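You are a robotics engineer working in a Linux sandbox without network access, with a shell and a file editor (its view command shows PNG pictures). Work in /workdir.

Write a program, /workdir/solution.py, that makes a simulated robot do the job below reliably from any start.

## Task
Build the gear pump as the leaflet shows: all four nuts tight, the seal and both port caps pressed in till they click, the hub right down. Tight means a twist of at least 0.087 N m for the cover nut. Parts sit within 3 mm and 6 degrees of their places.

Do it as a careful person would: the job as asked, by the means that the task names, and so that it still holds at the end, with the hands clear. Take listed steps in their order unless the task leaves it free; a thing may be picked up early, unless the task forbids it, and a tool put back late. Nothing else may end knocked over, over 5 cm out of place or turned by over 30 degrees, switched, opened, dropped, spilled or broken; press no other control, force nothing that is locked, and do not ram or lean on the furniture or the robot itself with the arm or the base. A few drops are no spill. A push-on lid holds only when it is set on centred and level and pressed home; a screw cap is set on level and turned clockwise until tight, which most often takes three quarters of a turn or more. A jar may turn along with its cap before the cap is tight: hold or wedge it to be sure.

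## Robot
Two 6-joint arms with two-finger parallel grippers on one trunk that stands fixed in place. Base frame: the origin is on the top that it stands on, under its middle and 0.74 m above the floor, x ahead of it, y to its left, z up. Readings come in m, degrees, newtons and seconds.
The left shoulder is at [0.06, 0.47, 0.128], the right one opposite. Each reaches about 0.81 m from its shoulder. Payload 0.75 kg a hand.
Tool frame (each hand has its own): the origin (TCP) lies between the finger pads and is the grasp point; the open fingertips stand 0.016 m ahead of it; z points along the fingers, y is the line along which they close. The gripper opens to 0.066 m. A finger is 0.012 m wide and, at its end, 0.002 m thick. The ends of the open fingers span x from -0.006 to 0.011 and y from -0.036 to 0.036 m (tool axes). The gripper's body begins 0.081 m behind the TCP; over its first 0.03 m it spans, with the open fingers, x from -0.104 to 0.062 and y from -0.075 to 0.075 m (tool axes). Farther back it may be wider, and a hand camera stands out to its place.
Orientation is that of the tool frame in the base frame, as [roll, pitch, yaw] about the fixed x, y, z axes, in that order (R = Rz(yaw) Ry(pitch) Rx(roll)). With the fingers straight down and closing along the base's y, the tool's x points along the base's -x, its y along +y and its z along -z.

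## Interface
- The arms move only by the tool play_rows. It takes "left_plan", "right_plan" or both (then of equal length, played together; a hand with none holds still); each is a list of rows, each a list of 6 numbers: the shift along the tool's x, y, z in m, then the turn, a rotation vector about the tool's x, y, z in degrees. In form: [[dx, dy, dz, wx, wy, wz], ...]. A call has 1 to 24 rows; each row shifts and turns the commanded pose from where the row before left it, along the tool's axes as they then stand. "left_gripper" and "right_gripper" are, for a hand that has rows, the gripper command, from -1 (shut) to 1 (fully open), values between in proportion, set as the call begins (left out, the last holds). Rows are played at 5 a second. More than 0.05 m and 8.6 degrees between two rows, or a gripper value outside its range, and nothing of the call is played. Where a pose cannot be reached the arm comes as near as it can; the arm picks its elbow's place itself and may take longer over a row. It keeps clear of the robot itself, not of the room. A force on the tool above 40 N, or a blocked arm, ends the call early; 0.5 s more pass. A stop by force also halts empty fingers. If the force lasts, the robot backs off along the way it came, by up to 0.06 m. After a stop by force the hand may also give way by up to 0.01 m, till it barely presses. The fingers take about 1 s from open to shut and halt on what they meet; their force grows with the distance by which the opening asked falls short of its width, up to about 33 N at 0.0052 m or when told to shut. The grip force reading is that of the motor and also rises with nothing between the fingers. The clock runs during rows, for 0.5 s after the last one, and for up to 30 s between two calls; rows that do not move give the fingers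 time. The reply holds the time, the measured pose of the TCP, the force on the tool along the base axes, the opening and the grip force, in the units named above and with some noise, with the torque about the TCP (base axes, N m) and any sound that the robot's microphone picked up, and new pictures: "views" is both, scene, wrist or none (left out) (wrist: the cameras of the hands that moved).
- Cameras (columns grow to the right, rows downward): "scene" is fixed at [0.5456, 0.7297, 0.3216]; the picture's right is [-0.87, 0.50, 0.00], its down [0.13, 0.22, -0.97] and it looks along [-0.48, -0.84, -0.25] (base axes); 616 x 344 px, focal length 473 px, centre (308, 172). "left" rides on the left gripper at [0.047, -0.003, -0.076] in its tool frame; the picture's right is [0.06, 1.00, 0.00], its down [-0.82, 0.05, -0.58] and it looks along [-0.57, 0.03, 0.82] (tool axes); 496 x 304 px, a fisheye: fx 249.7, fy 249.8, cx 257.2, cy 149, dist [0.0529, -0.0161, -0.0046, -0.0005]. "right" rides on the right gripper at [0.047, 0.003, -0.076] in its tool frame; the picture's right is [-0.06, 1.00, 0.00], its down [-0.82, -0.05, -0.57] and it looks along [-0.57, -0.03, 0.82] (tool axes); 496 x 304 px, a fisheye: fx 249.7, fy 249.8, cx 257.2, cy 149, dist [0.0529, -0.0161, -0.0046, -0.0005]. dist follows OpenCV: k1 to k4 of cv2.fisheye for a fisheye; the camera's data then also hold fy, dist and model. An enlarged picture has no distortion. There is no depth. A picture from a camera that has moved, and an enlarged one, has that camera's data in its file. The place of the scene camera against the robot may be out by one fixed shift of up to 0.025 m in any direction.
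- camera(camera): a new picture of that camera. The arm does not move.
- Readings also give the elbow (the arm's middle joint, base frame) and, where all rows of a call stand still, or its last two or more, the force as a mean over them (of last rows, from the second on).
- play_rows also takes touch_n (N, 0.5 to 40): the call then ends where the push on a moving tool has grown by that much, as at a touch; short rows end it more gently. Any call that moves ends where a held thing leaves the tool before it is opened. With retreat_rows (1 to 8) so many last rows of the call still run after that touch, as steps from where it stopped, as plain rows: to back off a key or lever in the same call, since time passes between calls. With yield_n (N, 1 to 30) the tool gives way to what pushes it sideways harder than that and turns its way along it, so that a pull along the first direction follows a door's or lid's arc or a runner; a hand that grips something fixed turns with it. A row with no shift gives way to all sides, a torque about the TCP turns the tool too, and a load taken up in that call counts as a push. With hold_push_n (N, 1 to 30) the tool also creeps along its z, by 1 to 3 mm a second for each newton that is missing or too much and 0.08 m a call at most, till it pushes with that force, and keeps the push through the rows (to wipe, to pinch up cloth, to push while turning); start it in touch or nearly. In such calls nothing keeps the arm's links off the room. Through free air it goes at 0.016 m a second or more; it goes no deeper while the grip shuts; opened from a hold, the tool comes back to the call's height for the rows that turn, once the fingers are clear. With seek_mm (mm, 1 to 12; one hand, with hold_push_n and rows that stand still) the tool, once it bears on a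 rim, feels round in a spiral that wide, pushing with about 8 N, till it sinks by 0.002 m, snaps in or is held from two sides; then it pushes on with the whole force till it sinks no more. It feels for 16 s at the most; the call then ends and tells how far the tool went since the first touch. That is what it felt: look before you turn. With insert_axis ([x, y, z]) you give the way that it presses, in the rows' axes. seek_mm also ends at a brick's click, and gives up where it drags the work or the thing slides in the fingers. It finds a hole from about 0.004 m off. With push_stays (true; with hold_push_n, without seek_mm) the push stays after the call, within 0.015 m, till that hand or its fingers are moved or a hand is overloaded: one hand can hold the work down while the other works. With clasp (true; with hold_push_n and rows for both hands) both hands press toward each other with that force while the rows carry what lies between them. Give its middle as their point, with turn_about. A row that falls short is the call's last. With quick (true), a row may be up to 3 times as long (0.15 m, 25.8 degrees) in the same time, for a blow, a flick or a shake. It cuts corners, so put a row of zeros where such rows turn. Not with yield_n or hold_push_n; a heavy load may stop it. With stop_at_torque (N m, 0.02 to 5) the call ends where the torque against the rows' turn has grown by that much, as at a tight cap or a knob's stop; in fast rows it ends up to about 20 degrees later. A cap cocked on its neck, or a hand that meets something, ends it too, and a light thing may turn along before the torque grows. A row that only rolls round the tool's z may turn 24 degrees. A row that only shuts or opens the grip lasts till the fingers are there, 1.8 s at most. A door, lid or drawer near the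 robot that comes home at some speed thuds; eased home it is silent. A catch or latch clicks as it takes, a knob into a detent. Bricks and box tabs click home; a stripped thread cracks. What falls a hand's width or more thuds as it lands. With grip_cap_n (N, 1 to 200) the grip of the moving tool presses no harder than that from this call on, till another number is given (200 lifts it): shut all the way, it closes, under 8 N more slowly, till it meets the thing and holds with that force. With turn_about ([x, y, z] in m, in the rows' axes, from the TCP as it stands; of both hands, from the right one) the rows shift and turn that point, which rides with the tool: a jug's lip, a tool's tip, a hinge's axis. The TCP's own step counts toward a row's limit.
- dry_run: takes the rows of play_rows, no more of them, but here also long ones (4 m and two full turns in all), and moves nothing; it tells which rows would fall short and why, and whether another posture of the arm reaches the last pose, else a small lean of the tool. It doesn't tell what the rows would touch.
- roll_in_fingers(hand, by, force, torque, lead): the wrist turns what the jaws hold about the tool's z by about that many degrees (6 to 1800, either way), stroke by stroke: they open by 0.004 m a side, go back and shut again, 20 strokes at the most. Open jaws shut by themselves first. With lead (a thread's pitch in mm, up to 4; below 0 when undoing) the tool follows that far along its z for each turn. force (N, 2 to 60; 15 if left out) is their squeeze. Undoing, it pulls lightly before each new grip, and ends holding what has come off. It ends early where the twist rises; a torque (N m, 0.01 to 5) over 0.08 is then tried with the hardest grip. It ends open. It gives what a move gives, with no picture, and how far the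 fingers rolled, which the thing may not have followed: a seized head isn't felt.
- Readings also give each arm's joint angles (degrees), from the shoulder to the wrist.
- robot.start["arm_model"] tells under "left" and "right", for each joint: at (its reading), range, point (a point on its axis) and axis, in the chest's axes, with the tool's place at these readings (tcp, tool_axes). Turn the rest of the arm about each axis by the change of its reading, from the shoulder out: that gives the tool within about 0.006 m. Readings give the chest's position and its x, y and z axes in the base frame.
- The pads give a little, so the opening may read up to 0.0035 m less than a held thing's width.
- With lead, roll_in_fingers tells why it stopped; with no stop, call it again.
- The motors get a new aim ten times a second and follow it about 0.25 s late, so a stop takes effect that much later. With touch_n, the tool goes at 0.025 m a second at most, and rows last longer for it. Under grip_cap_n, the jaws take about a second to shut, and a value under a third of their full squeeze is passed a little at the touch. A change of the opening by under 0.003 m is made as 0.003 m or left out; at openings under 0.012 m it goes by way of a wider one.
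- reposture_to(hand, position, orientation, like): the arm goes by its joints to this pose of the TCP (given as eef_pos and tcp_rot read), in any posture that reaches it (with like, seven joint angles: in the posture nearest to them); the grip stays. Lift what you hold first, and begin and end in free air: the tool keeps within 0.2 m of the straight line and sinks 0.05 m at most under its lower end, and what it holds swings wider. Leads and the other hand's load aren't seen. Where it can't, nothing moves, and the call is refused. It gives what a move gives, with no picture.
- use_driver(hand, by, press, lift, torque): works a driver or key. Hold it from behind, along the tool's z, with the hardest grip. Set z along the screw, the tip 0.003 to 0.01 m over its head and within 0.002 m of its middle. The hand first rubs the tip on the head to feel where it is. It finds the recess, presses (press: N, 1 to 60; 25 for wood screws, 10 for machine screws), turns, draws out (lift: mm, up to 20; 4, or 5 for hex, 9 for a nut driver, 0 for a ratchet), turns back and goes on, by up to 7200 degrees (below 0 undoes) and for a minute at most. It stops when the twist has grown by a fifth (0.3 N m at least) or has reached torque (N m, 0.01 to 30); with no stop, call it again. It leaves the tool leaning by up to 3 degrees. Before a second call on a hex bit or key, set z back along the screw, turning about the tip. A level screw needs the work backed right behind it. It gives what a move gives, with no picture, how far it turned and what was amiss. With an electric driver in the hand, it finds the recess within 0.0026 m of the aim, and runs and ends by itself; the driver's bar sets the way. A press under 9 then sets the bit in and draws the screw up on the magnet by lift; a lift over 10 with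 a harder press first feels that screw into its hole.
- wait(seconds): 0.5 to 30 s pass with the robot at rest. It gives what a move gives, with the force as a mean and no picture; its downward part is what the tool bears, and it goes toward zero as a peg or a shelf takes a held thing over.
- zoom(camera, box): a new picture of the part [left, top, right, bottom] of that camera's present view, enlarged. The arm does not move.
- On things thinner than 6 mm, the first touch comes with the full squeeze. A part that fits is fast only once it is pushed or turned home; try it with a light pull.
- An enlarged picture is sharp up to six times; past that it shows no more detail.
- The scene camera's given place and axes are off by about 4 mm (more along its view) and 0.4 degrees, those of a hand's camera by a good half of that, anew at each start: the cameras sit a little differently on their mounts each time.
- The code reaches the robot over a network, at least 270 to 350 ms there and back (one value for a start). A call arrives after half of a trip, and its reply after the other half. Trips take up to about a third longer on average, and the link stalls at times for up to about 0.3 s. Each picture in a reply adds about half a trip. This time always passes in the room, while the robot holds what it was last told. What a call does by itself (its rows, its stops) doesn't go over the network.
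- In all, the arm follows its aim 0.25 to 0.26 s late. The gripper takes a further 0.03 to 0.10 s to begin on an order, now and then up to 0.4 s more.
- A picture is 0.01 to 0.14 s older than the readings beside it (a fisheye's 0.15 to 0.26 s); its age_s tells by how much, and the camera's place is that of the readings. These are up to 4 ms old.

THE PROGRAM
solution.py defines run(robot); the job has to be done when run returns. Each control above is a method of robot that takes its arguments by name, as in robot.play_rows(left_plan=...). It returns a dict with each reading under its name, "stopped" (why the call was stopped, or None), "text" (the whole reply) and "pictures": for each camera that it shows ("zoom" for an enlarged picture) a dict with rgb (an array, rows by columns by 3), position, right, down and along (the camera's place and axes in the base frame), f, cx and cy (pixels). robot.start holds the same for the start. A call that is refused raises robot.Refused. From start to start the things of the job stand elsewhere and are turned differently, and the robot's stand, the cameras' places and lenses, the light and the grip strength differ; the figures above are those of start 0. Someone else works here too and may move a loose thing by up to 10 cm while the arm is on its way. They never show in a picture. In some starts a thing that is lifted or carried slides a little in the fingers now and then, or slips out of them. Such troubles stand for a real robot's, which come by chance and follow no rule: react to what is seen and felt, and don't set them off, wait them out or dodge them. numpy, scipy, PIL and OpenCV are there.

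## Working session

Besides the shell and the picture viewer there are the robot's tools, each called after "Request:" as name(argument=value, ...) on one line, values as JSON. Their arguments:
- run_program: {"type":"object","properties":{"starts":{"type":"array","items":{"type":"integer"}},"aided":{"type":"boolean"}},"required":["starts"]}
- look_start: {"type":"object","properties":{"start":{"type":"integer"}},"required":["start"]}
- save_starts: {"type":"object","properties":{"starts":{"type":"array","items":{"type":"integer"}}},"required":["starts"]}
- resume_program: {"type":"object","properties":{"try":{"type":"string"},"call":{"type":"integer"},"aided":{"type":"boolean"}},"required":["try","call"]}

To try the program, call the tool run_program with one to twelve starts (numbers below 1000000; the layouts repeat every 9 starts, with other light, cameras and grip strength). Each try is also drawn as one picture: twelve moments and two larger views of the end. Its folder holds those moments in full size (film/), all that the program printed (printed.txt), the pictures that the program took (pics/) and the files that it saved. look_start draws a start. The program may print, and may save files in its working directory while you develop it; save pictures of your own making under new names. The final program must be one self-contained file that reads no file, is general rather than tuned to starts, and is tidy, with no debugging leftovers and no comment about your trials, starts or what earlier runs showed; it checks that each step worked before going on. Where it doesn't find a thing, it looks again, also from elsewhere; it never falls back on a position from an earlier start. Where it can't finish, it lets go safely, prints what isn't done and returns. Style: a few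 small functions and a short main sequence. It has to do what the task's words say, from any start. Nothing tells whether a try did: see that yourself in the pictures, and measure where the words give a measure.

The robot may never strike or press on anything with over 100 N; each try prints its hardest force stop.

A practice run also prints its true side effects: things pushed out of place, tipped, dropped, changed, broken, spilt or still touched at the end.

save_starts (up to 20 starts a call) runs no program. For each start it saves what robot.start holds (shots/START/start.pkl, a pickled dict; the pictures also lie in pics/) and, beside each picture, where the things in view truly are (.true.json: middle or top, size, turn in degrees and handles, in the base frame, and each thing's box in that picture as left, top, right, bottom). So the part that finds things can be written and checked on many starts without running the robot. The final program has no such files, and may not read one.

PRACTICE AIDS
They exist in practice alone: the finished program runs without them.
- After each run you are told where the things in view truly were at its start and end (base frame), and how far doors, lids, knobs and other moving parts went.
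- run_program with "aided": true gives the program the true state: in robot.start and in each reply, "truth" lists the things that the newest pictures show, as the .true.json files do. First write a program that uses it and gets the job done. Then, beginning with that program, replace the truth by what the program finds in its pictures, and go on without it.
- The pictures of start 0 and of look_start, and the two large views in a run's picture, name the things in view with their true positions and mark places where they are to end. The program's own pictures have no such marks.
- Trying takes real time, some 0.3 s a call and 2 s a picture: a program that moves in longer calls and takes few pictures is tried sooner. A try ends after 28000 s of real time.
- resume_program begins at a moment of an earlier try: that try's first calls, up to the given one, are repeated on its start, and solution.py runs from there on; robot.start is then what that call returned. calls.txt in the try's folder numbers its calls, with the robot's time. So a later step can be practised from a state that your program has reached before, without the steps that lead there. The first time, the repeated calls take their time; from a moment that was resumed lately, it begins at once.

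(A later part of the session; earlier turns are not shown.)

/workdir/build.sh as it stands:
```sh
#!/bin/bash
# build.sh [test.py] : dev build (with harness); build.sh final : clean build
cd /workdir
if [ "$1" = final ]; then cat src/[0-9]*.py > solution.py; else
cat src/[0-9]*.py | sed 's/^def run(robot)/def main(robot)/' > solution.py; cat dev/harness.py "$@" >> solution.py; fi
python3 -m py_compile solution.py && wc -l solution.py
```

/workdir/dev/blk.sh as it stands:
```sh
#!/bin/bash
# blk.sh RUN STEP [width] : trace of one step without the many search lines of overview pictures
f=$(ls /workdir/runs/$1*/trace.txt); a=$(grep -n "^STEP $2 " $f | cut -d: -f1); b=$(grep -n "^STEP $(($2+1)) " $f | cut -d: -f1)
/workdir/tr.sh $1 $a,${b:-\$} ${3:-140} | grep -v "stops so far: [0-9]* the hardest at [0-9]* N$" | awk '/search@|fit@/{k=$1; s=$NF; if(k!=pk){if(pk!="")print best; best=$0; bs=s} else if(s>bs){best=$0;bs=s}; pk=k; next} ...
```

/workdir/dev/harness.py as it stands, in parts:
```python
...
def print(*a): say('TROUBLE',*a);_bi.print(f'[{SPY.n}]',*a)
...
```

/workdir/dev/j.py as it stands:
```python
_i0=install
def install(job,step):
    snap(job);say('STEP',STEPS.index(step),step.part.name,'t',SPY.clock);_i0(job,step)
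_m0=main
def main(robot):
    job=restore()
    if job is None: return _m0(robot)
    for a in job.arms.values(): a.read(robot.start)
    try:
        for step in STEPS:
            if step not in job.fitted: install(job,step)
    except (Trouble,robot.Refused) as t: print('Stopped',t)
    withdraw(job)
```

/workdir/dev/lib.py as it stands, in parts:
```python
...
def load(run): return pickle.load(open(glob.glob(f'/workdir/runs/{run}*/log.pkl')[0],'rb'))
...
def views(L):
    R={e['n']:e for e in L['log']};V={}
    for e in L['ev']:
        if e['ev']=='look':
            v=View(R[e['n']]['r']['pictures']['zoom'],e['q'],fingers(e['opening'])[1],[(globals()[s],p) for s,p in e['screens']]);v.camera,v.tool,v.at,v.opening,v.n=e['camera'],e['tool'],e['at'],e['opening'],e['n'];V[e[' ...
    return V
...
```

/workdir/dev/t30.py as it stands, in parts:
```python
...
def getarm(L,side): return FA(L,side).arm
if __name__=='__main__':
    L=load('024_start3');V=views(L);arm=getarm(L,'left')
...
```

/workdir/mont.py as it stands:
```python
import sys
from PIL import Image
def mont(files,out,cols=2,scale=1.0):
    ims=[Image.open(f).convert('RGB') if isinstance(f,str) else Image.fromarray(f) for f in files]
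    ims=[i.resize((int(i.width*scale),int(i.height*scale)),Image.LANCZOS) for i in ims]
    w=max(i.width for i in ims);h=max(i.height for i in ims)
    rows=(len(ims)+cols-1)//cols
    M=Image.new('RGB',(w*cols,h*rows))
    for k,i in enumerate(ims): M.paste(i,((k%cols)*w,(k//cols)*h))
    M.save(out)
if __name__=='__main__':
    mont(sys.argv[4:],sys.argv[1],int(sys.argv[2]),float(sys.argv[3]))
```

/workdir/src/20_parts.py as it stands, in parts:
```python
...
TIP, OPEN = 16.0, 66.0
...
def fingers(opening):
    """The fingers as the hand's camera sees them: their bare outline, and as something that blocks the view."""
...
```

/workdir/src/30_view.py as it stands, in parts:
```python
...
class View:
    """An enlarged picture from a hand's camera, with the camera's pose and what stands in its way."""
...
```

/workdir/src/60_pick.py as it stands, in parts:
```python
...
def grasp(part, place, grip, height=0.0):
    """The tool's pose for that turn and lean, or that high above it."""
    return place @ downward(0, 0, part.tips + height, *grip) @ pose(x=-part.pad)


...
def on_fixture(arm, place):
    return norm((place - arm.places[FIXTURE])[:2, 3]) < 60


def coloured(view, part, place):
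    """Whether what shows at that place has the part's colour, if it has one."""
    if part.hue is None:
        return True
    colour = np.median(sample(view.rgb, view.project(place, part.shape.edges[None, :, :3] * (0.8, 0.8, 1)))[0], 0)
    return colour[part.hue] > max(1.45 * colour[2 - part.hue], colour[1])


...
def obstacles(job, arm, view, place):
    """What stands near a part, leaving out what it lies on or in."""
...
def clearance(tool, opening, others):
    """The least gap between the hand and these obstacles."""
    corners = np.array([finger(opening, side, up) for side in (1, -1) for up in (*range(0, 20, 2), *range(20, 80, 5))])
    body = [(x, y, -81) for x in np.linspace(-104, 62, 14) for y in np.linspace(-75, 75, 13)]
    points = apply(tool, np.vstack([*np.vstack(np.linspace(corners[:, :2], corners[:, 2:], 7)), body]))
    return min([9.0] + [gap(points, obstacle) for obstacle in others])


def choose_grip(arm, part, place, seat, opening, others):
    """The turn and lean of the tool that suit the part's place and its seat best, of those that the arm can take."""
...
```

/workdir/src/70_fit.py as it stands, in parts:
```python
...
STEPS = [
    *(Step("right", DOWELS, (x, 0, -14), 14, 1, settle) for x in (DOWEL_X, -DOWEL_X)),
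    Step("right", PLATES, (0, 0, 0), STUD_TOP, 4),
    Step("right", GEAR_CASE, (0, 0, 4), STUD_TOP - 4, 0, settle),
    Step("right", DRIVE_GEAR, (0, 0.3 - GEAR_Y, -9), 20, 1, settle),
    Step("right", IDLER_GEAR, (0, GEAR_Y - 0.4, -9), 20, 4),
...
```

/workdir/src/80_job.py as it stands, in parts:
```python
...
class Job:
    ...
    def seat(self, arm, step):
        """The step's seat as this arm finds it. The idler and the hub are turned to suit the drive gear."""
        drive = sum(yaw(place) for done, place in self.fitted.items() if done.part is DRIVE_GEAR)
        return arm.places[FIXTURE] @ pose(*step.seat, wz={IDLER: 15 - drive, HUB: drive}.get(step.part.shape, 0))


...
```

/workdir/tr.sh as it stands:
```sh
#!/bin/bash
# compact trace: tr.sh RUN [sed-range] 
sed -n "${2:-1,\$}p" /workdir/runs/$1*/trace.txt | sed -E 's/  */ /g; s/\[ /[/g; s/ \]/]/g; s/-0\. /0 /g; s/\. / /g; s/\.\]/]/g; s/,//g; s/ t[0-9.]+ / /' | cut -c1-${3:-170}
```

```bash
cd /workdir/dev; cat > t41.py <<'E'
from lib import *
import io,zlib,re
def getjob(L,n):
    class U(pickle.Unpickler):
        def persistent_load(s,k): return None if k=='SPY' else globals()[k] if isinstance(k,str) else STEPS[k[1]] if k[0]=='STEP' else STEPS[k[1]].part
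    return U(io.BytesIO(zlib.decompress(L['snaps'][n]))).load()
if __name__=='__main__':
  for run in sys.argv[1:]:
    L=load(run);ns=sorted(L['snaps']);R={e['n']:e for e in L['log']};looks={e['n']:e for e in L['ev'] if e['ev']=='look'};o=[]
    for k,(a,b) in enumerate(zip(ns,ns[1:]+[10**6])):
        job=getjob(L,a);step=STEPS[k];part=step.part;arm=job.arms[step.side];arm.bumps=[];arm.reaches=lambda *a:True
        c=[e for e in L['ev'] if e['ev']=='fit' and a<e['n']<b and globals()[e['shape']] is part.shape and e['opening']<60 or 0]
        c=[e for e in L['ev'] if e['ev']=='fit' and a<e['n']<b and globals()[e['shape']] is part.shape and (e['opening']<60 or part.large) and not on_fixture(arm,e['place']) and e['tool'][2,3]<130]
        if not c: continue
        e=c[-1] if k!=19 else c[0];l=looks[e['n']];v=View(R[e['n']]['r']['pictures']['zoom'],l['q'],fingers(l['opening'])[1],[]);v.camera,v.tool=l['camera'],l['tool']
        op=min(part.width + (7 if 9 < part.width < 11 else 12), OPEN);ob=obstacles(job,arm,v,e['place']);t=time.time()
        g=choose_grip(arm,part,e['place'],job.seat(arm,step),op,ob)
        o.append(f"{k}:{g and (g[0],g[1])}{g and round(clearance(grasp(part,e['place'],g),op,ob),1)}"+('' if coloured(v,part,e['place']) else 'COL')+(f' t{time.time()-t:.1f}' if time.time()-t>1 else ''))
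    print(run,' '.join(o).replace(', ',','))
E
python3 t41.py 026_start111 026_start107 026_start3 025_start5 025_start7 026_start109
```

```text
026_start111 0:(270,0)9.0 1:(270,0)9.0 2:(270,0)9.0 3:(270,0)9.0 4:(270,0)9.0 5:(285,0)9.0 6:(270,0)9.0 7:(90,0)9.0 8:(90,0)9.0 9:(90,0)9.0 10:(90,0)9.0 11:(90,0)9.0 12:(30,0)5.7 13:(150,0)3.1 14:(30,0)3.4 15:(210,0)5.8 16:(270,0)9.0 17:(270,0)9.0 18:(270,0)9.0 19:(135,0)2.8
026_start107 0:(270,0)9.0 1:(270,0)9.0 2:(270,0)9.0 3:(90,0)9.0 4:(270,0)9.0 5:(270,0)9.0 6:(270,0)9.0 7:(90,0)9.0 8:(90,0)9.0 9:(90,0)9.0 10:(90,0)9.0 11:(90,0)9.0 12:(90,0)3.6 13:(90,0)7.4 14:(90,0)9.0 15:(30,0)9.0 16:(270,0)9.0 17:(270,0)9.0 18:(270,0)9.0 19:(105,0)9.0
026_start3 0:(270,0)9.0 1:(270,0)9.0 2:(270,0)9.0 3:(270,0)9.0 4:(270,0)9.0 5:(270,0)9.0 6:(270,0)9.0 7:(90,0)9.0 8:(90,0)9.0 9:(90,0)9.0 10:(90,0)9.0 11:(90,0)9.0 12:(30,0)6.2 13:(150,0)2.9 14:(90,0)9.0 15:(30,0)3.7 16:(270,0)9.0 17:(270,0)9.0COL
025_start5 0:(270,0)9.0 1:(270,0)9.0 2:(270,0)9.0 3:(270,0)9.0 4:(270,0)9.0 5:(270,0)9.0 6:(270,0)9.0 7:(90,0)9.0 8:(90,0)9.0 9:(90,0)9.0 10:(90,0)9.0 11:(90,0)9.0 12:(90,0)3.1 13:(90,0)7.3 14:(330,0)5.6 15:(150,0)3.1 16:(270,0)9.0 17:(270,0)9.0 18:(270,0)9.0 19:(90,0)9.0
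025_start7 0:(270,0)9.0 1:(270,0)9.0 2:(270,0)9.0 3:(90,0)9.0 4:(270,0)9.0 5:(285,0)9.0 6:(270,0)9.0 7:(90,0)9.0 8:(90,0)9.0 9:(90,0)9.0 10:(90,0)9.0 11:(90,0)9.0 12:(90,0)9.0 13:(150,0)6.6 14:(30,0)8.7 15:(330,0)2.3 16:(270,0)9.0 17:(270,0)9.0 18:(270,0)9.0 19:(90,0)5.0
026_start109 0:(270,0)9.0 1:(270,0)9.0 2:(270,0)9.0 3:(270,0)9.0 4:(270,0)9.0 5:(285,0)9.0 6:(270,0)9.0 7:(90,0)9.0 8:(45,0)2.5 9:(90,0)9.0 10:(90,0)9.0 11:(90,0)9.0 12:(30,0)8.6 13:(90,0)9.0 14:(30,0)5.1 15:(90,0)6.3 16:(270,0)9.0 17:(270,0)9.0 18:(270,0)9.0 19:(105,0)4.2
```

```bash
cd /workdir; ./build.sh dev/j.py
```

```text
1356 solution.py
```

Request:
run_program(starts=[200,201,202,203,204,205,206,207,208,209,210,211], aided=true)

```text
start 200: the program ran to its end; ended at 1788 s after 856 calls; force stops 0; side effects: none; picture: runs/028_start200/film.png
truly, at the start (base frame, m): drive gear middle [0.069, -0.275, 0.045], turned 90.0 degrees; idler gear middle [0.069, -0.21, 0.027], turned 90.0 degrees; dowel pin middle [0.02, -0.242, 0.028], turned 90.0 degrees; wear plate middle [0.17, -0.299, 0.018], turned 90.0 degrees; dowel pin middle [0.02, -0.178, 0.028], turned 90.0 degrees; wear plate middle [0.164, -0.168, 0.018], turned 85.0 degrees; thick washer middle [0.123, 0.171, 0.018], turned 90.0 degrees; thick washer middle [0.123, 0.217, 0.018], turned 90.0 degrees; thick washer middle [0.123, 0.263, 0.018], turned 90.0 degrees; thick washer middle [0.123, 0.309, 0.018], turned 90.0 degrees; gear case middle [0.267, -0.21, 0.01], turned 97.0 degrees; front cover middle [-0.014, 0.212, 0.01], turned 118.0 degrees; coupling hub middle [0.074, 0.294, 0.011], turned 80.0 degrees; cover nut middle [0.177, 0.192, 0.013], turned 92.0 degrees; cover nut middle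 [0.157, 0.235, 0.013], turned 83.0 degrees; cover nut middle [0.171, 0.281, 0.013], turned 104.0 degrees
truly, at the end (base frame, m): drive gear middle [0.115, 0.002, 0.062], turned 90.0 degrees; wear plate middle [0.115, 0.016, 0.032], turned 90.0 degrees; wear plate middle [0.115, 0.015, 0.056], turned 90.0 degrees; thick washer middle [0.133, 0.052, 0.079], turned 89.0 degrees; thick washer middle [0.097, -0.021, 0.079], turned 90.0 degrees; thick washer middle [0.097, 0.053, 0.079], turned 89.0 degrees; thick washer middle [0.132, -0.021, 0.079], turned 78.0 degrees; gear case middle [0.114, 0.016, 0.044], turned 90.0 degrees; front cover middle [0.114, 0.015, 0.068], turned 90.0 degrees; coupling hub middle [0.115, 0.002, 0.098], turned 90.0 degrees; cover nut middle [0.097, -0.022, 0.085], turned 103.0 degrees; cover nut middle [0.133, 0.052, 0.085], turned 38.0 degrees; cover nut middle [0.097, 0.052, 0.085], turned 94.0 degrees; cover nut middle [0.133, -0.022, 0.085], turned -23.0 degrees; shaft seal middle [0.114, 0.002, 0.077], turned 89.0 degrees; port cap middle [0.1, 0.028, 0.08], turned 90.0 degrees
calls 856 clock 1788.1 real 2183

start 201: the program ran to its end; ended at 1945 s after 911 calls; force stops 0; side effects: none; picture: runs/028_start201/film.png
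truly, at the start (base frame, m): drive gear middle [0.069, -0.275, 0.045], turned 90.0 degrees; idler gear middle [0.069, -0.21, 0.027], turned 90.0 degrees; dowel pin middle [0.02, -0.242, 0.028], turned 90.0 degrees; wear plate middle [0.17, -0.299, 0.018], turned 90.0 degrees; dowel pin middle [0.02, -0.178, 0.028], turned 90.0 degrees; wear plate middle [0.157, -0.184, 0.017], turned 89.0 degrees; thick washer middle [0.123, 0.171, 0.018], turned 90.0 degrees; thick washer middle [0.123, 0.217, 0.018], turned 90.0 degrees; thick washer middle [0.123, 0.263, 0.018], turned 90.0 degrees; thick washer middle [0.123, 0.309, 0.018], turned 90.0 degrees; gear case middle [0.248, -0.118, 0.01], turned 99.0 degrees; front cover middle [-0.039, 0.118, 0.01], turned 65.0 degrees; coupling hub middle [0.081, 0.215, 0.011], turned 98.0 degrees; cover nut middle [0.157, 0.167, 0.013], turned 80.0 degrees; cover nut middle [0.166, 0.232, 0.013], turned -20.0 degrees; cover nut middle [0.171, 0.247, 0.013], turned -34.0 degrees
truly, at the end (base frame, m): drive gear middle [0.115, 0.002, 0.062], turned 90.0 degrees; wear plate middle [0.115, 0.015, 0.032], turned 90.0 degrees; wear plate middle [0.115, 0.016, 0.056], turned 90.0 degrees; thick washer middle [0.133, 0.052, 0.079], turned 89.0 degrees; thick washer middle [0.097, -0.021, 0.079], turned 90.0 degrees; thick washer middle [0.098, 0.052, 0.079], turned 89.0 degrees; thick washer middle [0.133, -0.022, 0.079], turned 90.0 degrees; gear case middle [0.115, 0.015, 0.044], turned 90.0 degrees; front cover middle [0.115, 0.016, 0.068], turned 90.0 degrees; coupling hub middle [0.115, 0.002, 0.098], turned 90.0 degrees; cover nut middle [0.097, -0.022, 0.085], turned -22.0 degrees; cover nut middle [0.133, 0.052, 0.085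], turned -20.0 degrees; cover nut middle [0.097, 0.052, 0.085], turned -142.0 degrees; cover nut middle [0.133, -0.022, 0.085], turned 97.0 degrees; shaft seal middle [0.115, 0.002, 0.077], turned 89.0 degrees; port cap middle [0.101, 0.029, 0.08], turned 89.0 degrees
calls 911 clock 1944.9 real 2383

start 202: the program ran to its end; ended at 1748 s after 805 calls; force stops 0; side effects: gear blue is still touched; picture: runs/028_start202/film.png
truly, at the start (base frame, m): drive gear middle [0.069, -0.275, 0.045], turned 90.0 degrees; idler gear middle [0.069, -0.21, 0.027], turned 90.0 degrees; dowel pin middle [0.02, -0.242, 0.028], turned 90.0 degrees; wear plate middle [0.169, -0.305, 0.018], turned 87.0 degrees; dowel pin middle [0.02, -0.178, 0.028], turned 90.0 degrees; wear plate middle [0.17, -0.171, 0.018], turned 90.0 degrees; thick washer middle [0.123, 0.171, 0.018], turned 90.0 degrees; thick washer middle [0.123, 0.217, 0.018], turned 90.0 degrees; thick washer middle [0.123, 0.263, 0.018], turned 90.0 degrees; thick washer middle [0.123, 0.309, 0.018], turned 90.0 degrees; gear case middle [0.269, -0.094, 0.01], turned 111.0 degrees; front cover middle [0.002, 0.153, 0.01], turned 67.0 degrees; coupling hub middle [0.033, 0.282, 0.011], turned 89.0 degrees; cover nut middle [0.167, 0.171, 0.021], turned 90.0 degrees; cover nut middle [0.181, 0.23, 0.013], turned 84.0 degrees; cover nut middle [0.175, 0.277, 0.013], turned 70.0 degrees
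truly, at the end (base frame, m): drive gear middle [0.114, 0.002, 0.062], turned 90.0 degrees; wear plate middle [0.115, 0.016, 0.032], turned 90.0 degrees; wear plate middle [0.115, 0.016, 0.056], turned 90.0 degrees; thick washer middle [0.133, 0.052, 0.079], turned 89.0 degrees; thick washer middle [0.096, -0.021, 0.079], turned 85.0 degrees; thick washer middle [0.096, 0.053, 0.079], turned 89.0 degrees; thick washer middle [0.133, -0.021, 0.079], turned 89.0 degrees; gear case middle [0.114, 0.016, 0.044], turned 90.0 degrees; front cover middle [0.114, 0.016, 0.068], turned 90.0 degrees; coupling hub middle [0.033, 0.282, 0.011], turned 89.0 degrees; cover nut middle [0.097, -0.022, 0.085], turned 42.0 degrees; cover nut middle [0.133, 0.052, 0.085], turned 100.0 degrees; cover nut middle [0.097, 0.052, 0.085], turned 36.0 degrees; cover nut middle [0.133, -0.022, 0.085], turned 36.0 degrees; shaft seal middle [0.069, -0.146, 0.02], turned 90.0 degrees; port cap middle [0.1, 0.029, 0.08], turned 90.0 degrees
[804] Stopped: row 1 steps farther than a row can; nothing moved. Not fitted: blue cap, seal, hub
[805] The arm could not be parked: row 1 steps farther than a row can; nothing moved
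calls 805 clock 1746.5 real 2168

start 203: the program ran to its end; ended at 1993 s after 918 calls; force stops 0; side effects: none; picture: runs/028_start203/film.png
truly, at the start (base frame, m): drive gear middle [0.069, -0.275, 0.045], turned 90.0 degrees; idler gear middle [0.069, -0.21, 0.027], turned 90.0 degrees; dowel pin middle [0.02, -0.242, 0.028], turned 90.0 degrees; wear plate middle [0.17, -0.299, 0.018], turned 90.0 degrees; dowel pin middle [0.02, -0.178, 0.028], turned 90.0 degrees; wear plate middle [0.179, -0.17, 0.018], turned 92.0 degrees; thick washer middle [0.123, 0.171, 0.018], turned 90.0 degrees; thick washer middle [0.123, 0.217, 0.018], turned 90.0 degrees; thick washer middle [0.123, 0.263, 0.018], turned 90.0 degrees; thick washer middle [0.123, 0.309, 0.018], turned 90.0 degrees; gear case middle [0.274, -0.197, 0.01], turned 96.0 degrees; front cover middle [0.012, 0.148, 0.01], turned 69.0 degrees; coupling hub middle [0.001, 0.334, 0.011], turned 100.0 degrees; cover nut middle [0.158, 0.178, 0.013], turned 104.0 degrees; cover nut middle [0.172, 0.23, 0.013], turned 78.0 degrees; cover nut middle [0.158, 0.26, 0.013], turned 84.0 degrees
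truly, at the end (base frame, m): drive gear middle [0.115, 0.002, 0.062], turned 91.0 degrees; wear plate middle [0.114, 0.015, 0.032], turned 90.0 degrees; wear plate middle [0.114, 0.015, 0.056], turned 90.0 degrees; thick washer middle [0.133, 0.052, 0.079], turned 90.0 degrees; thick washer middle [0.097, -0.021, 0.079], turned 94.0 degrees; thick washer middle [0.097, 0.053, 0.079], turned 90.0 degrees; thick washer middle [0.132, -0.021, 0.079], turned 89.0 degrees; gear case middle [0.114, 0.015, 0.044], turned 90.0 degrees; front cover middle [0.115, 0.015, 0.068], turned 90.0 degrees; coupling hub middle [0.115, 0.002, 0.098], turned 91.0 degrees; cover nut middle [0.133, 0.052, 0.085], turned 36.0 degrees; cover nut middle [0.097, -0.022, 0.085], turned 37.0 degrees; cover nut middle [0.133, -0.022, 0.085], turned -25.0 degrees; cover nut middle [0.097, 0.052, 0.085], turned 149.0 degrees; port cap middle [0.101, 0.028, 0.08], turned 90.0 degrees; port cap middle [0.129, 0.028, 0.08], turned 90.0 degrees
[155] the right arm had to stop: the gear case slipped out; trying again
calls 918 clock 1993.1 real 2377

start 204: the program ran to its end; ended at 1913 s after 887 calls; force stops 0; side effects: none; picture: runs/028_start204/film.png
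truly, at the start (base frame, m): drive gear middle [0.069, -0.275, 0.045], turned 90.0 degrees; idler gear middle [0.069, -0.21, 0.027], turned 90.0 degrees; dowel pin middle [0.02, -0.242, 0.028], turned 90.0 degrees; wear plate middle [0.176, -0.303, 0.018], turned 96.0 degrees; dowel pin middle [0.02, -0.178, 0.028], turned 90.0 degrees; wear plate middle [0.17, -0.171, 0.018], turned 90.0 degrees; thick washer middle [0.123, 0.171, 0.018], turned 90.0 degrees; thick washer middle [0.123, 0.217, 0.018], turned 90.0 degrees; thick washer middle [0.123, 0.263, 0.018], turned 90.0 degrees; thick washer middle [0.123, 0.309, 0.018], turned 90.0 degrees; gear case middle [0.297, -0.101, 0.01], turned 95.0 degrees; front cover middle [0.057, 0.164, 0.01], turned 92.0 degrees; coupling hub middle [-0.006, 0.323, 0.011], turned 129.0 degrees; cover nut middle [0.167, 0.171, 0.021], turned 90.0 degrees; cover nut middle [0.16, 0.231, 0.013], turned 98.0 degrees; cover nut middle [0.181, 0.283, 0.013], turned 95.0 degrees
truly, at the end (base frame, m): drive gear middle [0.115, 0.002, 0.062], turned 90.0 degrees; wear plate middle [0.114, 0.016, 0.032], turned 90.0 degrees; wear plate middle [0.115, 0.016, 0.056], turned 90.0 degrees; thick washer middle [0.096, -0.021, 0.079], turned 88.0 degrees; thick washer middle [0.097, 0.052, 0.079], turned 89.0 degrees; thick washer middle [0.133, -0.022, 0.079], turned 91.0 degrees; gear case middle [0.114, 0.015, 0.044], turned 90.0 degrees; front cover middle [0.114, 0.015, 0.068], turned 89.0 degrees; coupling hub middle [0.115, 0.002, 0.098], turned 90.0 degrees; cover nut middle [0.097, -0.022, 0.085], turned 37.0 degrees; cover nut middle [0.133, 0.052, 0.085], turned 97.0 degrees; cover nut middle [0.097, 0.052, 0.085],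 turned 90.0 degrees; cover nut middle [0.133, -0.022, 0.085], turned 89.0 degrees; shaft seal middle [0.114, 0.002, 0.077], turned 90.0 degrees; port cap middle [0.101, 0.028, 0.08], turned 90.0 degrees; port cap middle [0.129, 0.028, 0.08], turned 90.0 degrees
calls 887 clock 1913.3 real 2332

start 205: the program ran to its end; ended at 1913 s after 867 calls; force stops 0; side effects: none; picture: runs/028_start205/film.png
truly, at the start (base frame, m): drive gear middle [0.069, -0.275, 0.045], turned 90.0 degrees; idler gear middle [0.069, -0.21, 0.027], turned 90.0 degrees; dowel pin middle [0.02, -0.242, 0.028], turned 90.0 degrees; wear plate middle [0.162, -0.295, 0.018], turned 92.0 degrees; dowel pin middle [0.02, -0.178, 0.028], turned 90.0 degrees; wear plate middle [0.17, -0.171, 0.018], turned 90.0 degrees; thick washer middle [0.123, 0.171, 0.018], turned 90.0 degrees; thick washer middle [0.123, 0.217, 0.018], turned 90.0 degrees; thick washer middle [0.123, 0.263, 0.018], turned 90.0 degrees; gear case middle [0.257, -0.138, 0.01], turned 75.0 degrees; front cover middle [-0.006, 0.215, 0.01], turned 106.0 degrees; coupling hub middle [0.074, 0.269, 0.011], turned 90.0 degrees; cover nut middle [0.175, 0.184, 0.013], turned 105.0 degrees; cover nut middle [0.154, 0.213, 0.013], turned 88.0 degrees; cover nut middle [0.178, 0.241, 0.013], turned 91.0 degrees; cover nut middle [0.169, 0.298, 0.013], turned 83.0 degrees
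truly, at the end (base frame, m): drive gear middle [0.115, 0.002, 0.062], turned 89.0 degrees; wear plate middle [0.114, 0.015, 0.032], turned 90.0 degrees; wear plate middle [0.115, 0.015, 0.056], turned 90.0 degrees; thick washer middle [0.097, -0.021, 0.079], turned 90.0 degrees; thick washer middle [0.133, -0.021, 0.079], turned 90.0 degrees; gear case middle [0.115, 0.015, 0.044], turned 90.0 degrees; front cover middle [0.114, 0.015, 0.068], turned 90.0 degrees; coupling hub middle [0.115, 0.002, 0.098], turned 89.0 degrees; cover nut middle [0.097, 0.052, 0.085], turned 96.0 degrees; cover nut middle [0.097, -0.022, 0.085], turned -20.0 degrees; cover nut middle [0.133, 0.052, 0.085], turned 39.0 degrees; cover nut middle [0.133, -0.022, 0.085], turned 35.0 degrees; shaft seal middle [0.114, 0.002, 0.077], turned 86.0 degrees; port cap middle [0.1, 0.028, 0.08], turned 89.0 degrees; port cap middle [0.128, 0.028, 0.08], turned 90.0 degrees; nut driver middle [0.261, 0.193, 0.015], turned -71.0 degrees
calls 867 clock 1912.7 real 2381

start 206: the program ran to its end; ended at 1884 s after 868 calls; force stops 0; side effects: gear drive is still touched; gear seal is still touched; picture: runs/028_start206/film.png
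truly, at the start (base frame, m): drive gear middle [0.069, -0.275, 0.045], turned 90.0 degrees; idler gear middle [0.069, -0.21, 0.027], turned 90.0 degrees; dowel pin middle [0.02, -0.242, 0.028], turned 90.0 degrees; wear plate middle [0.17, -0.299, 0.018], turned 90.0 degrees; dowel pin middle [0.02, -0.178, 0.028], turned 90.0 degrees; wear plate middle [0.167, -0.169, 0.018], turned 92.0 degrees; thick washer middle [0.123, 0.171, 0.018], turned 90.0 degrees; thick washer middle [0.123, 0.217, 0.018], turned 90.0 degrees; thick washer middle [0.123, 0.263, 0.018], turned 90.0 degrees; thick washer middle [0.123, 0.309, 0.018], turned 90.0 degrees; gear case middle [0.26, -0.227, 0.01], turned 63.0 degrees; front cover middle [0.014, 0.181, 0.01], turned 92.0 degrees; coupling hub middle [0.066, 0.318, 0.011], turned 60.0 degrees; cover nut middle [0.167, 0.171, 0.021], turned 90.0 degrees; cover nut middle [0.169, 0.233, 0.013], turned 88.0 degrees; cover nut middle [0.172, 0.277, 0.013], turned 92.0 degrees
truly, at the end (base frame, m): drive gear middle [0.115, 0.002, 0.062], turned 90.0 degrees; wear plate middle [0.115, 0.016, 0.032], turned 90.0 degrees; wear plate middle [0.115, 0.015, 0.056], turned 90.0 degrees; thick washer middle [0.133, 0.052, 0.079], turned 89.0 degrees; thick washer middle [0.097, -0.021, 0.079], turned 90.0 degrees; thick washer middle [0.097, 0.052, 0.079], turned 89.0 degrees; thick washer middle [0.133, -0.021, 0.079], turned 89.0 degrees; gear case middle [0.115, 0.015, 0.044], turned 90.0 degrees; front cover middle [0.115, 0.016, 0.068], turned 90.0 degrees; coupling hub middle [0.066, 0.318, 0.011], turned 60.0 degrees; cover nut middle [0.097, -0.022, 0.085], turned 97.0 degrees; cover nut middle [0.133, 0.052, 0.085],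 turned 16.0 degrees; cover nut middle [0.097, 0.052, 0.085], turned 96.0 degrees; cover nut middle [0.133, -0.022, 0.085], turned -28.0 degrees; shaft seal middle [0.115, 0.002, 0.078], turned 90.0 degrees; port cap middle [0.101, 0.029, 0.08], turned 90.0 degrees
[867] Stopped: row 1 steps farther than a row can; nothing moved. Not fitted: seal, hub
[868] The arm could not be parked: row 1 steps farther than a row can; nothing moved
calls 868 clock 1883.2 real 2408

start 207: the program ran to its end; ended at 1743 s after 836 calls; force stops 0; side effects: none; picture: runs/028_start207/film.png
truly, at the start (base frame, m): drive gear middle [0.069, -0.275, 0.045], turned 90.0 degrees; idler gear middle [0.069, -0.21, 0.027], turned 90.0 degrees; dowel pin middle [0.02, -0.242, 0.028], turned 90.0 degrees; wear plate middle [0.17, -0.299, 0.018], turned 90.0 degrees; dowel pin middle [0.02, -0.178, 0.028], turned 90.0 degrees; wear plate middle [0.175, -0.166, 0.018], turned 93.0 degrees; thick washer middle [0.123, 0.171, 0.018], turned 90.0 degrees; thick washer middle [0.123, 0.217, 0.018], turned 90.0 degrees; thick washer middle [0.123, 0.263, 0.018], turned 90.0 degrees; thick washer middle [0.123, 0.309, 0.018], turned 90.0 degrees; gear case middle [0.265, -0.132, 0.01], turned 88.0 degrees; front cover middle [0.063, 0.146, 0.01], turned 99.0 degrees; coupling hub middle [0.055, 0.271, 0.011], turned 113.0 degrees; cover nut middle [0.158, 0.177, 0.013], turned 84.0 degrees; cover nut middle [0.179, 0.223, 0.013], turned 81.0 degrees; cover nut middle [0.155, 0.273, 0.013], turned 91.0 degrees
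truly, at the end (base frame, m): drive gear middle [0.115, 0.002, 0.062], turned 89.0 degrees; wear plate middle [0.115, 0.015, 0.032], turned 90.0 degrees; wear plate middle [0.115, 0.016, 0.056], turned 90.0 degrees; thick washer middle [0.133, 0.052, 0.079], turned 90.0 degrees; thick washer middle [0.097, -0.022, 0.079], turned 88.0 degrees; thick washer middle [0.097, 0.053, 0.079], turned 84.0 degrees; thick washer middle [0.133, -0.022, 0.079], turned 90.0 degrees; gear case middle [0.115, 0.016, 0.044], turned 90.0 degrees; front cover middle [0.114, 0.015, 0.068], turned 90.0 degrees; coupling hub middle [0.115, 0.002, 0.098], turned 90.0 degrees; cover nut middle [0.097, -0.022, 0.085], turned 47.0 degrees; cover nut middle [0.133, 0.052, 0.085], turned 78.0 degrees; cover nut middle [0.097, 0.052, 0.085], turned 19.0 degrees; cover nut middle [0.133, -0.022, 0.085], turned 156.0 degrees; port cap middle [0.1, 0.028, 0.08], turned 90.0 degrees; port cap middle [0.128, 0.028, 0.08], turned 89.0 degrees
calls 836 clock 1742.4 real 2109

start 208: the program ran to its end; ended at 1993 s after 901 calls; force stops 0; side effects: none; picture: runs/028_start208/film.png
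truly, at the start (base frame, m): drive gear middle [0.069, -0.275, 0.045], turned 90.0 degrees; idler gear middle [0.069, -0.21, 0.027], turned 90.0 degrees; dowel pin middle [0.02, -0.242, 0.028], turned 90.0 degrees; wear plate middle [0.174, -0.298, 0.018], turned 89.0 degrees; dowel pin middle [0.02, -0.178, 0.028], turned 90.0 degrees; wear plate middle [0.169, -0.169, 0.018], turned 88.0 degrees; thick washer middle [0.123, 0.171, 0.018], turned 90.0 degrees; thick washer middle [0.123, 0.217, 0.018], turned 90.0 degrees; thick washer middle [0.123, 0.263, 0.018], turned 90.0 degrees; thick washer middle [0.123, 0.309, 0.018], turned 90.0 degrees; gear case middle [0.29, -0.146, 0.01], turned 102.0 degrees; front cover middle [-0.026, 0.144, 0.01], turned 88.0 degrees; coupling hub middle [0.079, 0.271, 0.011], turned 116.0 degrees; cover nut middle [0.139, 0.173, 0.013], turned 98.0 degrees; cover nut middle [0.167, 0.217, 0.021], turned 90.0 degrees; cover nut middle [0.158, 0.243, 0.013], turned 88.0 degrees
truly, at the end (base frame, m): drive gear middle [0.115, 0.002, 0.062], turned 90.0 degrees; wear plate middle [0.114, 0.015, 0.032], turned 90.0 degrees; wear plate middle [0.115, 0.015, 0.056], turned 90.0 degrees; thick washer middle [0.133, 0.052, 0.079], turned 134.0 degrees; thick washer middle [0.096, -0.022, 0.079], turned 89.0 degrees; thick washer middle [0.097, 0.053, 0.079], turned 89.0 degrees; thick washer middle [0.132, -0.021, 0.079], turned 89.0 degrees; gear case middle [0.115, 0.015, 0.044], turned 89.0 degrees; front cover middle [0.114, 0.015, 0.068], turned 90.0 degrees; coupling hub middle [0.115, 0.002, 0.098], turned 90.0 degrees; cover nut middle [0.097, -0.022, 0.085], turned 162.0 degrees; cover nut middle [0.097, 0.052, 0.085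], turned 97.0 degrees; cover nut middle [0.133, 0.052, 0.085], turned 92.0 degrees; cover nut middle [0.133, -0.022, 0.085], turned 36.0 degrees; port cap middle [0.1, 0.028, 0.08], turned 89.0 degrees; port cap middle [0.128, 0.028, 0.08], turned 90.0 degrees
[283] the left arm had to stop: the front cover slipped out; trying again
calls 901 clock 1992.5 real 2439

start 209: the program ran to its end; ended at 1969 s after 897 calls; force stops 0; side effects: none; picture: runs/028_start209/film.png
truly, at the start (base frame, m): drive gear middle [0.069, -0.275, 0.045], turned 90.0 degrees; idler gear middle [0.069, -0.21, 0.027], turned 90.0 degrees; dowel pin middle [0.02, -0.242, 0.028], turned 90.0 degrees; wear plate middle [0.17, -0.299, 0.018], turned 90.0 degrees; dowel pin middle [0.02, -0.178, 0.028], turned 90.0 degrees; wear plate middle [0.164, -0.168, 0.018], turned 85.0 degrees; thick washer middle [0.123, 0.171, 0.018], turned 90.0 degrees; thick washer middle [0.123, 0.217, 0.018], turned 90.0 degrees; thick washer middle [0.123, 0.263, 0.018], turned 90.0 degrees; thick washer middle [0.123, 0.309, 0.018], turned 90.0 degrees; gear case middle [0.267, -0.21, 0.01], turned 97.0 degrees; front cover middle [-0.014, 0.212, 0.01], turned 118.0 degrees; coupling hub middle [0.074, 0.294, 0.011], turned 80.0 degrees; cover nut middle [0.177, 0.192, 0.013], turned 92.0 degrees; cover nut middle [0.157, 0.235, 0.013], turned 83.0 degrees; cover nut middle [0.171, 0.281, 0.013], turned 104.0 degrees
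truly, at the end (base frame, m): drive gear middle [0.115, 0.002, 0.062], turned 90.0 degrees; wear plate middle [0.115, 0.016, 0.032], turned 90.0 degrees; wear plate middle [0.115, 0.015, 0.056], turned 90.0 degrees; thick washer middle [0.133, 0.052, 0.079], turned 86.0 degrees; thick washer middle [0.097, -0.021, 0.079], turned 87.0 degrees; thick washer middle [0.097, 0.052, 0.079], turned 89.0 degrees; thick washer middle [0.133, -0.022, 0.079], turned 89.0 degrees; gear case middle [0.115, 0.016, 0.044], turned 90.0 degrees; front cover middle [0.115, 0.016, 0.068], turned 90.0 degrees; coupling hub middle [0.115, 0.002, 0.098], turned 90.0 degrees; cover nut middle [0.097, -0.022, 0.085], turned -87.0 degrees; cover nut middle [0.133, 0.052, 0.085], turned -128.0 degrees; cover nut middle [0.133, -0.022, 0.085], turned 81.0 degrees; cover nut middle [0.097, 0.052, 0.085], turned -37.0 degrees; shaft seal middle [0.115, 0.002, 0.077], turned 92.0 degrees; port cap middle [0.101, 0.029, 0.08], turned 90.0 degrees
calls 897 clock 1969.2 real 2459

start 210: the program ran to its end; ended at 1904 s after 886 calls; force stops 0; side effects: none; picture: runs/028_start210/film.png
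truly, at the start (base frame, m): drive gear middle [0.069, -0.275, 0.045], turned 90.0 degrees; idler gear middle [0.069, -0.21, 0.027], turned 90.0 degrees; dowel pin middle [0.02, -0.242, 0.028], turned 90.0 degrees; wear plate middle [0.17, -0.299, 0.018], turned 90.0 degrees; dowel pin middle [0.02, -0.178, 0.028], turned 90.0 degrees; wear plate middle [0.157, -0.184, 0.017], turned 89.0 degrees; thick washer middle [0.123, 0.171, 0.018], turned 90.0 degrees; thick washer middle [0.123, 0.217, 0.018], turned 90.0 degrees; thick washer middle [0.123, 0.263, 0.018], turned 90.0 degrees; thick washer middle [0.123, 0.309, 0.018], turned 90.0 degrees; gear case middle [0.248, -0.118, 0.01], turned 99.0 degrees; front cover middle [-0.039, 0.118, 0.01], turned 65.0 degrees; coupling hub middle [0.081, 0.215, 0.011], turned 98.0 degrees; cover nut middle [0.157, 0.167, 0.013], turned 80.0 degrees; cover nut middle [0.166, 0.232, 0.013], turned -20.0 degrees; cover nut middle [0.171, 0.247, 0.013], turned -34.0 degrees
truly, at the end (base frame, m): drive gear middle [0.115, 0.002, 0.062], turned 90.0 degrees; wear plate middle [0.114, 0.015, 0.056], turned 90.0 degrees; wear plate middle [0.114, 0.015, 0.032], turned 90.0 degrees; thick washer middle [0.133, 0.053, 0.079], turned 90.0 degrees; thick washer middle [0.097, -0.021, 0.079], turned 88.0 degrees; thick washer middle [0.097, 0.052, 0.079], turned 90.0 degrees; thick washer middle [0.133, -0.021, 0.079], turned 90.0 degrees; gear case middle [0.114, 0.015, 0.044], turned 90.0 degrees; front cover middle [0.115, 0.015, 0.068], turned 90.0 degrees; coupling hub middle [0.114, 0.002, 0.098], turned 90.0 degrees; cover nut middle [0.097, -0.022, 0.085], turned -23.0 degrees; cover nut middle [0.133, 0.052, 0.085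], turned -16.0 degrees; cover nut middle [0.097, 0.052, 0.085], turned -147.0 degrees; cover nut middle [0.133, -0.022, 0.085], turned 95.0 degrees; port cap middle [0.101, 0.028, 0.08], turned 90.0 degrees; port cap middle [0.129, 0.028, 0.08], turned 90.0 degrees
calls 886 clock 1904.0 real 2393

start 211: the program ran to its end; ended at 1975 s after 938 calls; force stops 0; side effects: none; picture: runs/028_start211/film.png
truly, at the start (base frame, m): drive gear middle [0.069, -0.275, 0.045], turned 90.0 degrees; idler gear middle [0.069, -0.21, 0.027], turned 90.0 degrees; dowel pin middle [0.02, -0.242, 0.028], turned 90.0 degrees; wear plate middle [0.169, -0.305, 0.018], turned 87.0 degrees; wear plate middle [0.17, -0.171, 0.018], turned 90.0 degrees; thick washer middle [0.123, 0.171, 0.018], turned 90.0 degrees; thick washer middle [0.123, 0.217, 0.018], turned 90.0 degrees; thick washer middle [0.123, 0.263, 0.018], turned 90.0 degrees; thick washer middle [0.123, 0.309, 0.018], turned 90.0 degrees; gear case middle [0.269, -0.094, 0.01], turned 111.0 degrees; front cover middle [0.002, 0.153, 0.01], turned 67.0 degrees; coupling hub middle [0.033, 0.282, 0.011], turned 89.0 degrees; cover nut middle [0.167, 0.171, 0.021], turned 90.0 degrees; cover nut middle [0.181, 0.23, 0.013], turned 84.0 degrees; cover nut middle [0.175, 0.277, 0.013], turned 70.0 degrees; cover nut middle [0.167, 0.309, 0.021], turned 90.0 degrees
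truly, at the end (base frame, m): drive gear middle [0.115, 0.002, 0.062], turned 90.0 degrees; wear plate middle [0.114, 0.015, 0.032], turned 90.0 degrees; wear plate middle [0.114, 0.015, 0.056], turned 90.0 degrees; thick washer middle [0.096, -0.021, 0.079], turned 85.0 degrees; thick washer middle [0.132, -0.022, 0.079], turned 91.0 degrees; gear case middle [0.115, 0.015, 0.044], turned 90.0 degrees; front cover middle [0.114, 0.015, 0.068], turned 89.0 degrees; coupling hub middle [0.114, 0.002, 0.098], turned 90.0 degrees; cover nut middle [0.097, -0.022, 0.085], turned -107.0 degrees; cover nut middle [0.133, 0.052, 0.085], turned -129.0 degrees; cover nut middle [0.097, 0.052, 0.085], turned 18.0 degrees; cover nut middle [0.133, -0.022, 0.085], turned 84.0 degrees; shaft seal middle [0.114, 0.002, 0.077], turned 88.0 degrees; port cap middle [0.101, 0.029, 0.08], turned 90.0 degrees; port cap middle [0.129, 0.028, 0.08], turned 90.0 degrees; nut driver middle [0.247, 0.186, 0.015], turned -99.0 degrees
calls 938 clock 1975.3 real 2561
```

```bash
cd /workdir; dev/blk.sh 028_start202 17 150 | tail -22; dev/blk.sh 028_start206 18 150 | tail -18; python3 dev/sum.py 028 | cut -c1-330
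```

```text
 HAND [0.1 -0.7 -0] [0.1 0.2 0.3]
 787 r ARR [137.2 28.7 88.1] err [0.2 -0.2 0.7] [0.6 0 0.1] F [0.7 0.8 2.6] w 16.6 
 788 r mv [137.2 28.7 82.6] err [-1.1 0.5 0.7] [0.6 0.1 0.2] F [-0.3 -1.9 3.1] w 16.6 
 LOWER True 5.24
 789 r mv [137.2 28.7 78.1] err [-1.2 0.7 0.7] [0.6 -0.2 -0] F [0.1 3.3 10.2] w 16.6 {'push': 6}
 790 r mv [137.2 28.7 78.8] err [-1.3 0.7 0.1] [0.5 -0.2 -0] F [0.3 3.4 6.8] w 16.6 
 # 791 play_rows heard: snap
 791 grip 25.6 -> w 25.6 f 0.0 [135.8 29.2 78.5]
 792 r mv [136.9 29.3 107] err [-3 -0.5 0.6] [0.4 0.2 0.2] F [0.7 5.0 -2.3] w 25.6 
 793 grip 10.6 -> w 10.4 f 0.1 [134.5 28.5 108.1]
 796 r ARR [136.9 29.3 99] err [-0.4 -0.1 -0.6] [-0.2 0.1 -0.2] F [0.2 0.9 1.7] w 10.4 
 797 r mv [136.9 29.3 93.5] err [-0.2 -0.2 -3.4] [-0.3 -0.3 -0.1] F [1.0 2.1 11.9] w 10.4 {'push': 9}
 798 r mv [136.9 29.3 89.6] err [-0.1 -0.2 0.5] [0 -0.3 -0.1] F [0.3 3.8 18.9] w 10.4 {'push': 14}
 799 r mv [136.9 29.3 89.6] err [-0.1 -0.3 0.5] [0 -0.6 -0] F [-0.6 -3.3 18.9] w 10.4 {'push': 19}
 800 r mv [136.9 29.3 89.6] err [-0.1 -0.2 0.4] [0 -0.8 0.2] F [0.5 1.1 26.7] w 10.4 {'push': 24}
 801 r mv [136.9 29.3 89.5] err [-0.2 -0.3 0.5] [0 -1.2 0.4] F [0.1 -2.3 27.8] w 10.4 {'push': 29}
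 802 r mv [136.9 29.3 89.5] err [-0.2 -0.3 0.4] [0 -1.4 0.5] F [-0.9 -2.4 30.1] w 10.4 {'push': 33}
 803 r mv [136.9 29.3 89.5] err [-0.1 -0.3 0.5] [0.1 -1.2 0.3] F [-1.7 -1.0 32.9] w 10.4 {'push': 33}
REFUSED play_rows row 1 steps farther than a row can; nothing moved
TROUBLE Stopped: row 1 steps farther than a row can; nothing moved Not fitted: blue cap seal hub
REFUSED play_rows row 1 steps farther than a row can; nothing moved
TROUBLE The arm could not be parked: row 1 steps farther than a row can; nothing moved
 849 r mv [120.8 8.4 90.5] err [-0.4 0 -0.3] [-0.1 0 -0.3] F [0.5 1.5 1.8] w 21.2 
 850 r mv [120.8 8.4 85.5] err [-0.4 0.5 0.3] [0 -0.1 -0.3] F [-0.7 1.1 2.7] w 21.2 
 LOWER True 9.79
 851 grip 30.0 -> w 30.2 f 0.1 [120.4 9 85.4]
 852 r mv [120.6 10.3 103.7] err [-0.2 -0.7 -4.1] [0 0 0] F [0.1 1.2 -3.3] w 30.2 
 853 grip 15.0 -> w 15.1 f 0.1 [120.4 9.8 100.1]
 859 r ARR [120.6 10.3 95.7] err [-2.8 1.5 -4.8] [-0.2 0.1 0.3] F [0.6 1.5 1.5] w 15.1 
 860 r mv [120.6 10.3 90.2] err [-2.5 -0.4 -4.4] [-0.1 0 0] F [1.4 5.4 12.1] w 15.3 {'push': 9}
 861 r mv [120.6 10.3 85.2] err [-2.3 -0.1 0.5] [0.3 -0.1 0] F [1.3 5.0 18.3] w 15.3 {'push': 14}
 862 r mv [120.6 10.3 85.2] err [-2.2 -0.2 0.6] [0.5 0.1 -0.2] F [1.1 2.6 22.4] w 15.3 {'push': 19}
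 863 r mv [120.6 10.3 85.3] err [-2.1 -0.7 0.5] [0.2 0.3 -0.3] F [1.1 3.0 26.6] w 15.5 {'push': 24}
 864 r mv [120.6 10.3 85.2] err [-2.1 -0.5 0.5] [0.2 0.2 -0.3] F [1.4 3.9 32.1] w 15.3 {'push': 29}
 865 r mv [120.6 10.3 85.2] err [-2.1 -0.6 0.5] [0.2 0.2 -0.4] F [0.8 -0.7 33.5] w 15.5 {'push': 33}
 866 r mv [120.6 10.3 85.2] err [-2.1 -0.5 0.5] [0.1 0.2 -0.4] F [1.9 3.0 34.3] w 15.5 {'push': 33}
REFUSED play_rows row 1 steps farther than a row can; nothing moved
TROUBLE Stopped: row 1 steps farther than a row can; nothing moved Not fitted: seal hub
REFUSED play_rows row 1 steps farther than a row can; nothing moved
TROUBLE The arm could not be parked: row 1 steps farther than a row can; nothing moved
== 028_start200 8:slid[-0.4 0.1 1.6]; 10:slid[-0.1 0 2.8]; 16:slid[-0.5 0 1.6]
   nuts 2170/0.16 2150/0.27 2170/0.25 2160/0.27
== 028_start201 1:slid[1.2 -0.2 -1.8]; 7:lean14/9.0 spots5; 13:hop11.73; 14:lean-27/9.0 lean-27/0.93; 19:hop14.8
   nuts 2170/0.17 2160/0.31 2160/0.29 2160/0.27
== 028_start202 0:slid[1.1 -0.1 -1.6]; 2:hop60.72; 15:hop12.69; 17:T:Stopped: row 1 steps farther than a row can; nothing moved. Not fit T:The arm could not be parked: row 1 steps farther than a row can; no
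   nuts 2160/0.22 2160/0.25 2170/0.2 2170/0.25
== 028_start203 3:T:the right arm had to stop: the gear case slipped out; trying again; 10:hop14.41; 12:nopick; 19:hop16.54
   nuts 2160/0.28 2160/0.29 2170/0.29 2160/0.28
== 028_start204 1:hop12.49; 2:hop60.96; 8:hop13.93; 10:hop12.88; 13:hop13.29
   nuts 2160/0.27 2160/0.27 2170/0.3 2180/0.22
== 028_start205 3:hop56.79; 15:lean0/1.46
   nuts 2170/0.2 2160/0.29 2170/0.22 2170/0.26
== 028_start206 5:slid[0.6 -0.1 -1.7]; 6:slid[0.1 -0.1 6.5]; 7:hop3.18 slid[-0.1 0 2.9]; 8:hop14.98; 9:hop14.29; 10:slid[-0.6 0 2.2]; 11:hop14.07; 13:hop13.54; 18:T:Stopped: row 1 steps farther than a row can; nothing moved. Not fit T:The arm could not be parked: row 1 steps farther than a row can; no
   nuts 2190/0.25 2160/0.31 2160/0.32 2180/0.22
== 028_start207 2:slid[0 0 3.1]; 9:slid[-0.4 0 2]; 10:slid[-0.5 0 1.7]
   nuts 2190/0.23 2150/0.29 2160/0.27 2160/0.27
== 028_start208 7:lean14/9.0 nopick T:the left arm had to stop: the front cover slipped out; trying again spots6
   nuts 2180/0.15 2170/0.23 2170/0.19 2180/0.2
== 028_start209 0:slid[1 -0.1 -1.7]; 4:slid[-1.9 0 0]; 11:hop15.32; 13:hop13.21
   nuts 2350/0.23 2350/0.26 2180/0.28 2180/0.2
== 028_start210 1:hop11.99; 7:lean14/9.0 spots5; 14:lean-27/9.0 lean-27/2.17
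   nuts 2150/0.28 2160/0.27 2180/0.18 2170/0.26
== 028_start211 4:hop18.7; 5:slid[0.5 -0.1 3.5]; 7:hop3.96 slid[0 0.1 3.8]; 8:hop15.33; 9:hop13.7; 11:hop6.66 hop6.8 hop16.29; 13:hop12.17; 19:hop14.28
   nuts 2390/0.23 2370/0.23 2180/0.25 2170/0.3
```

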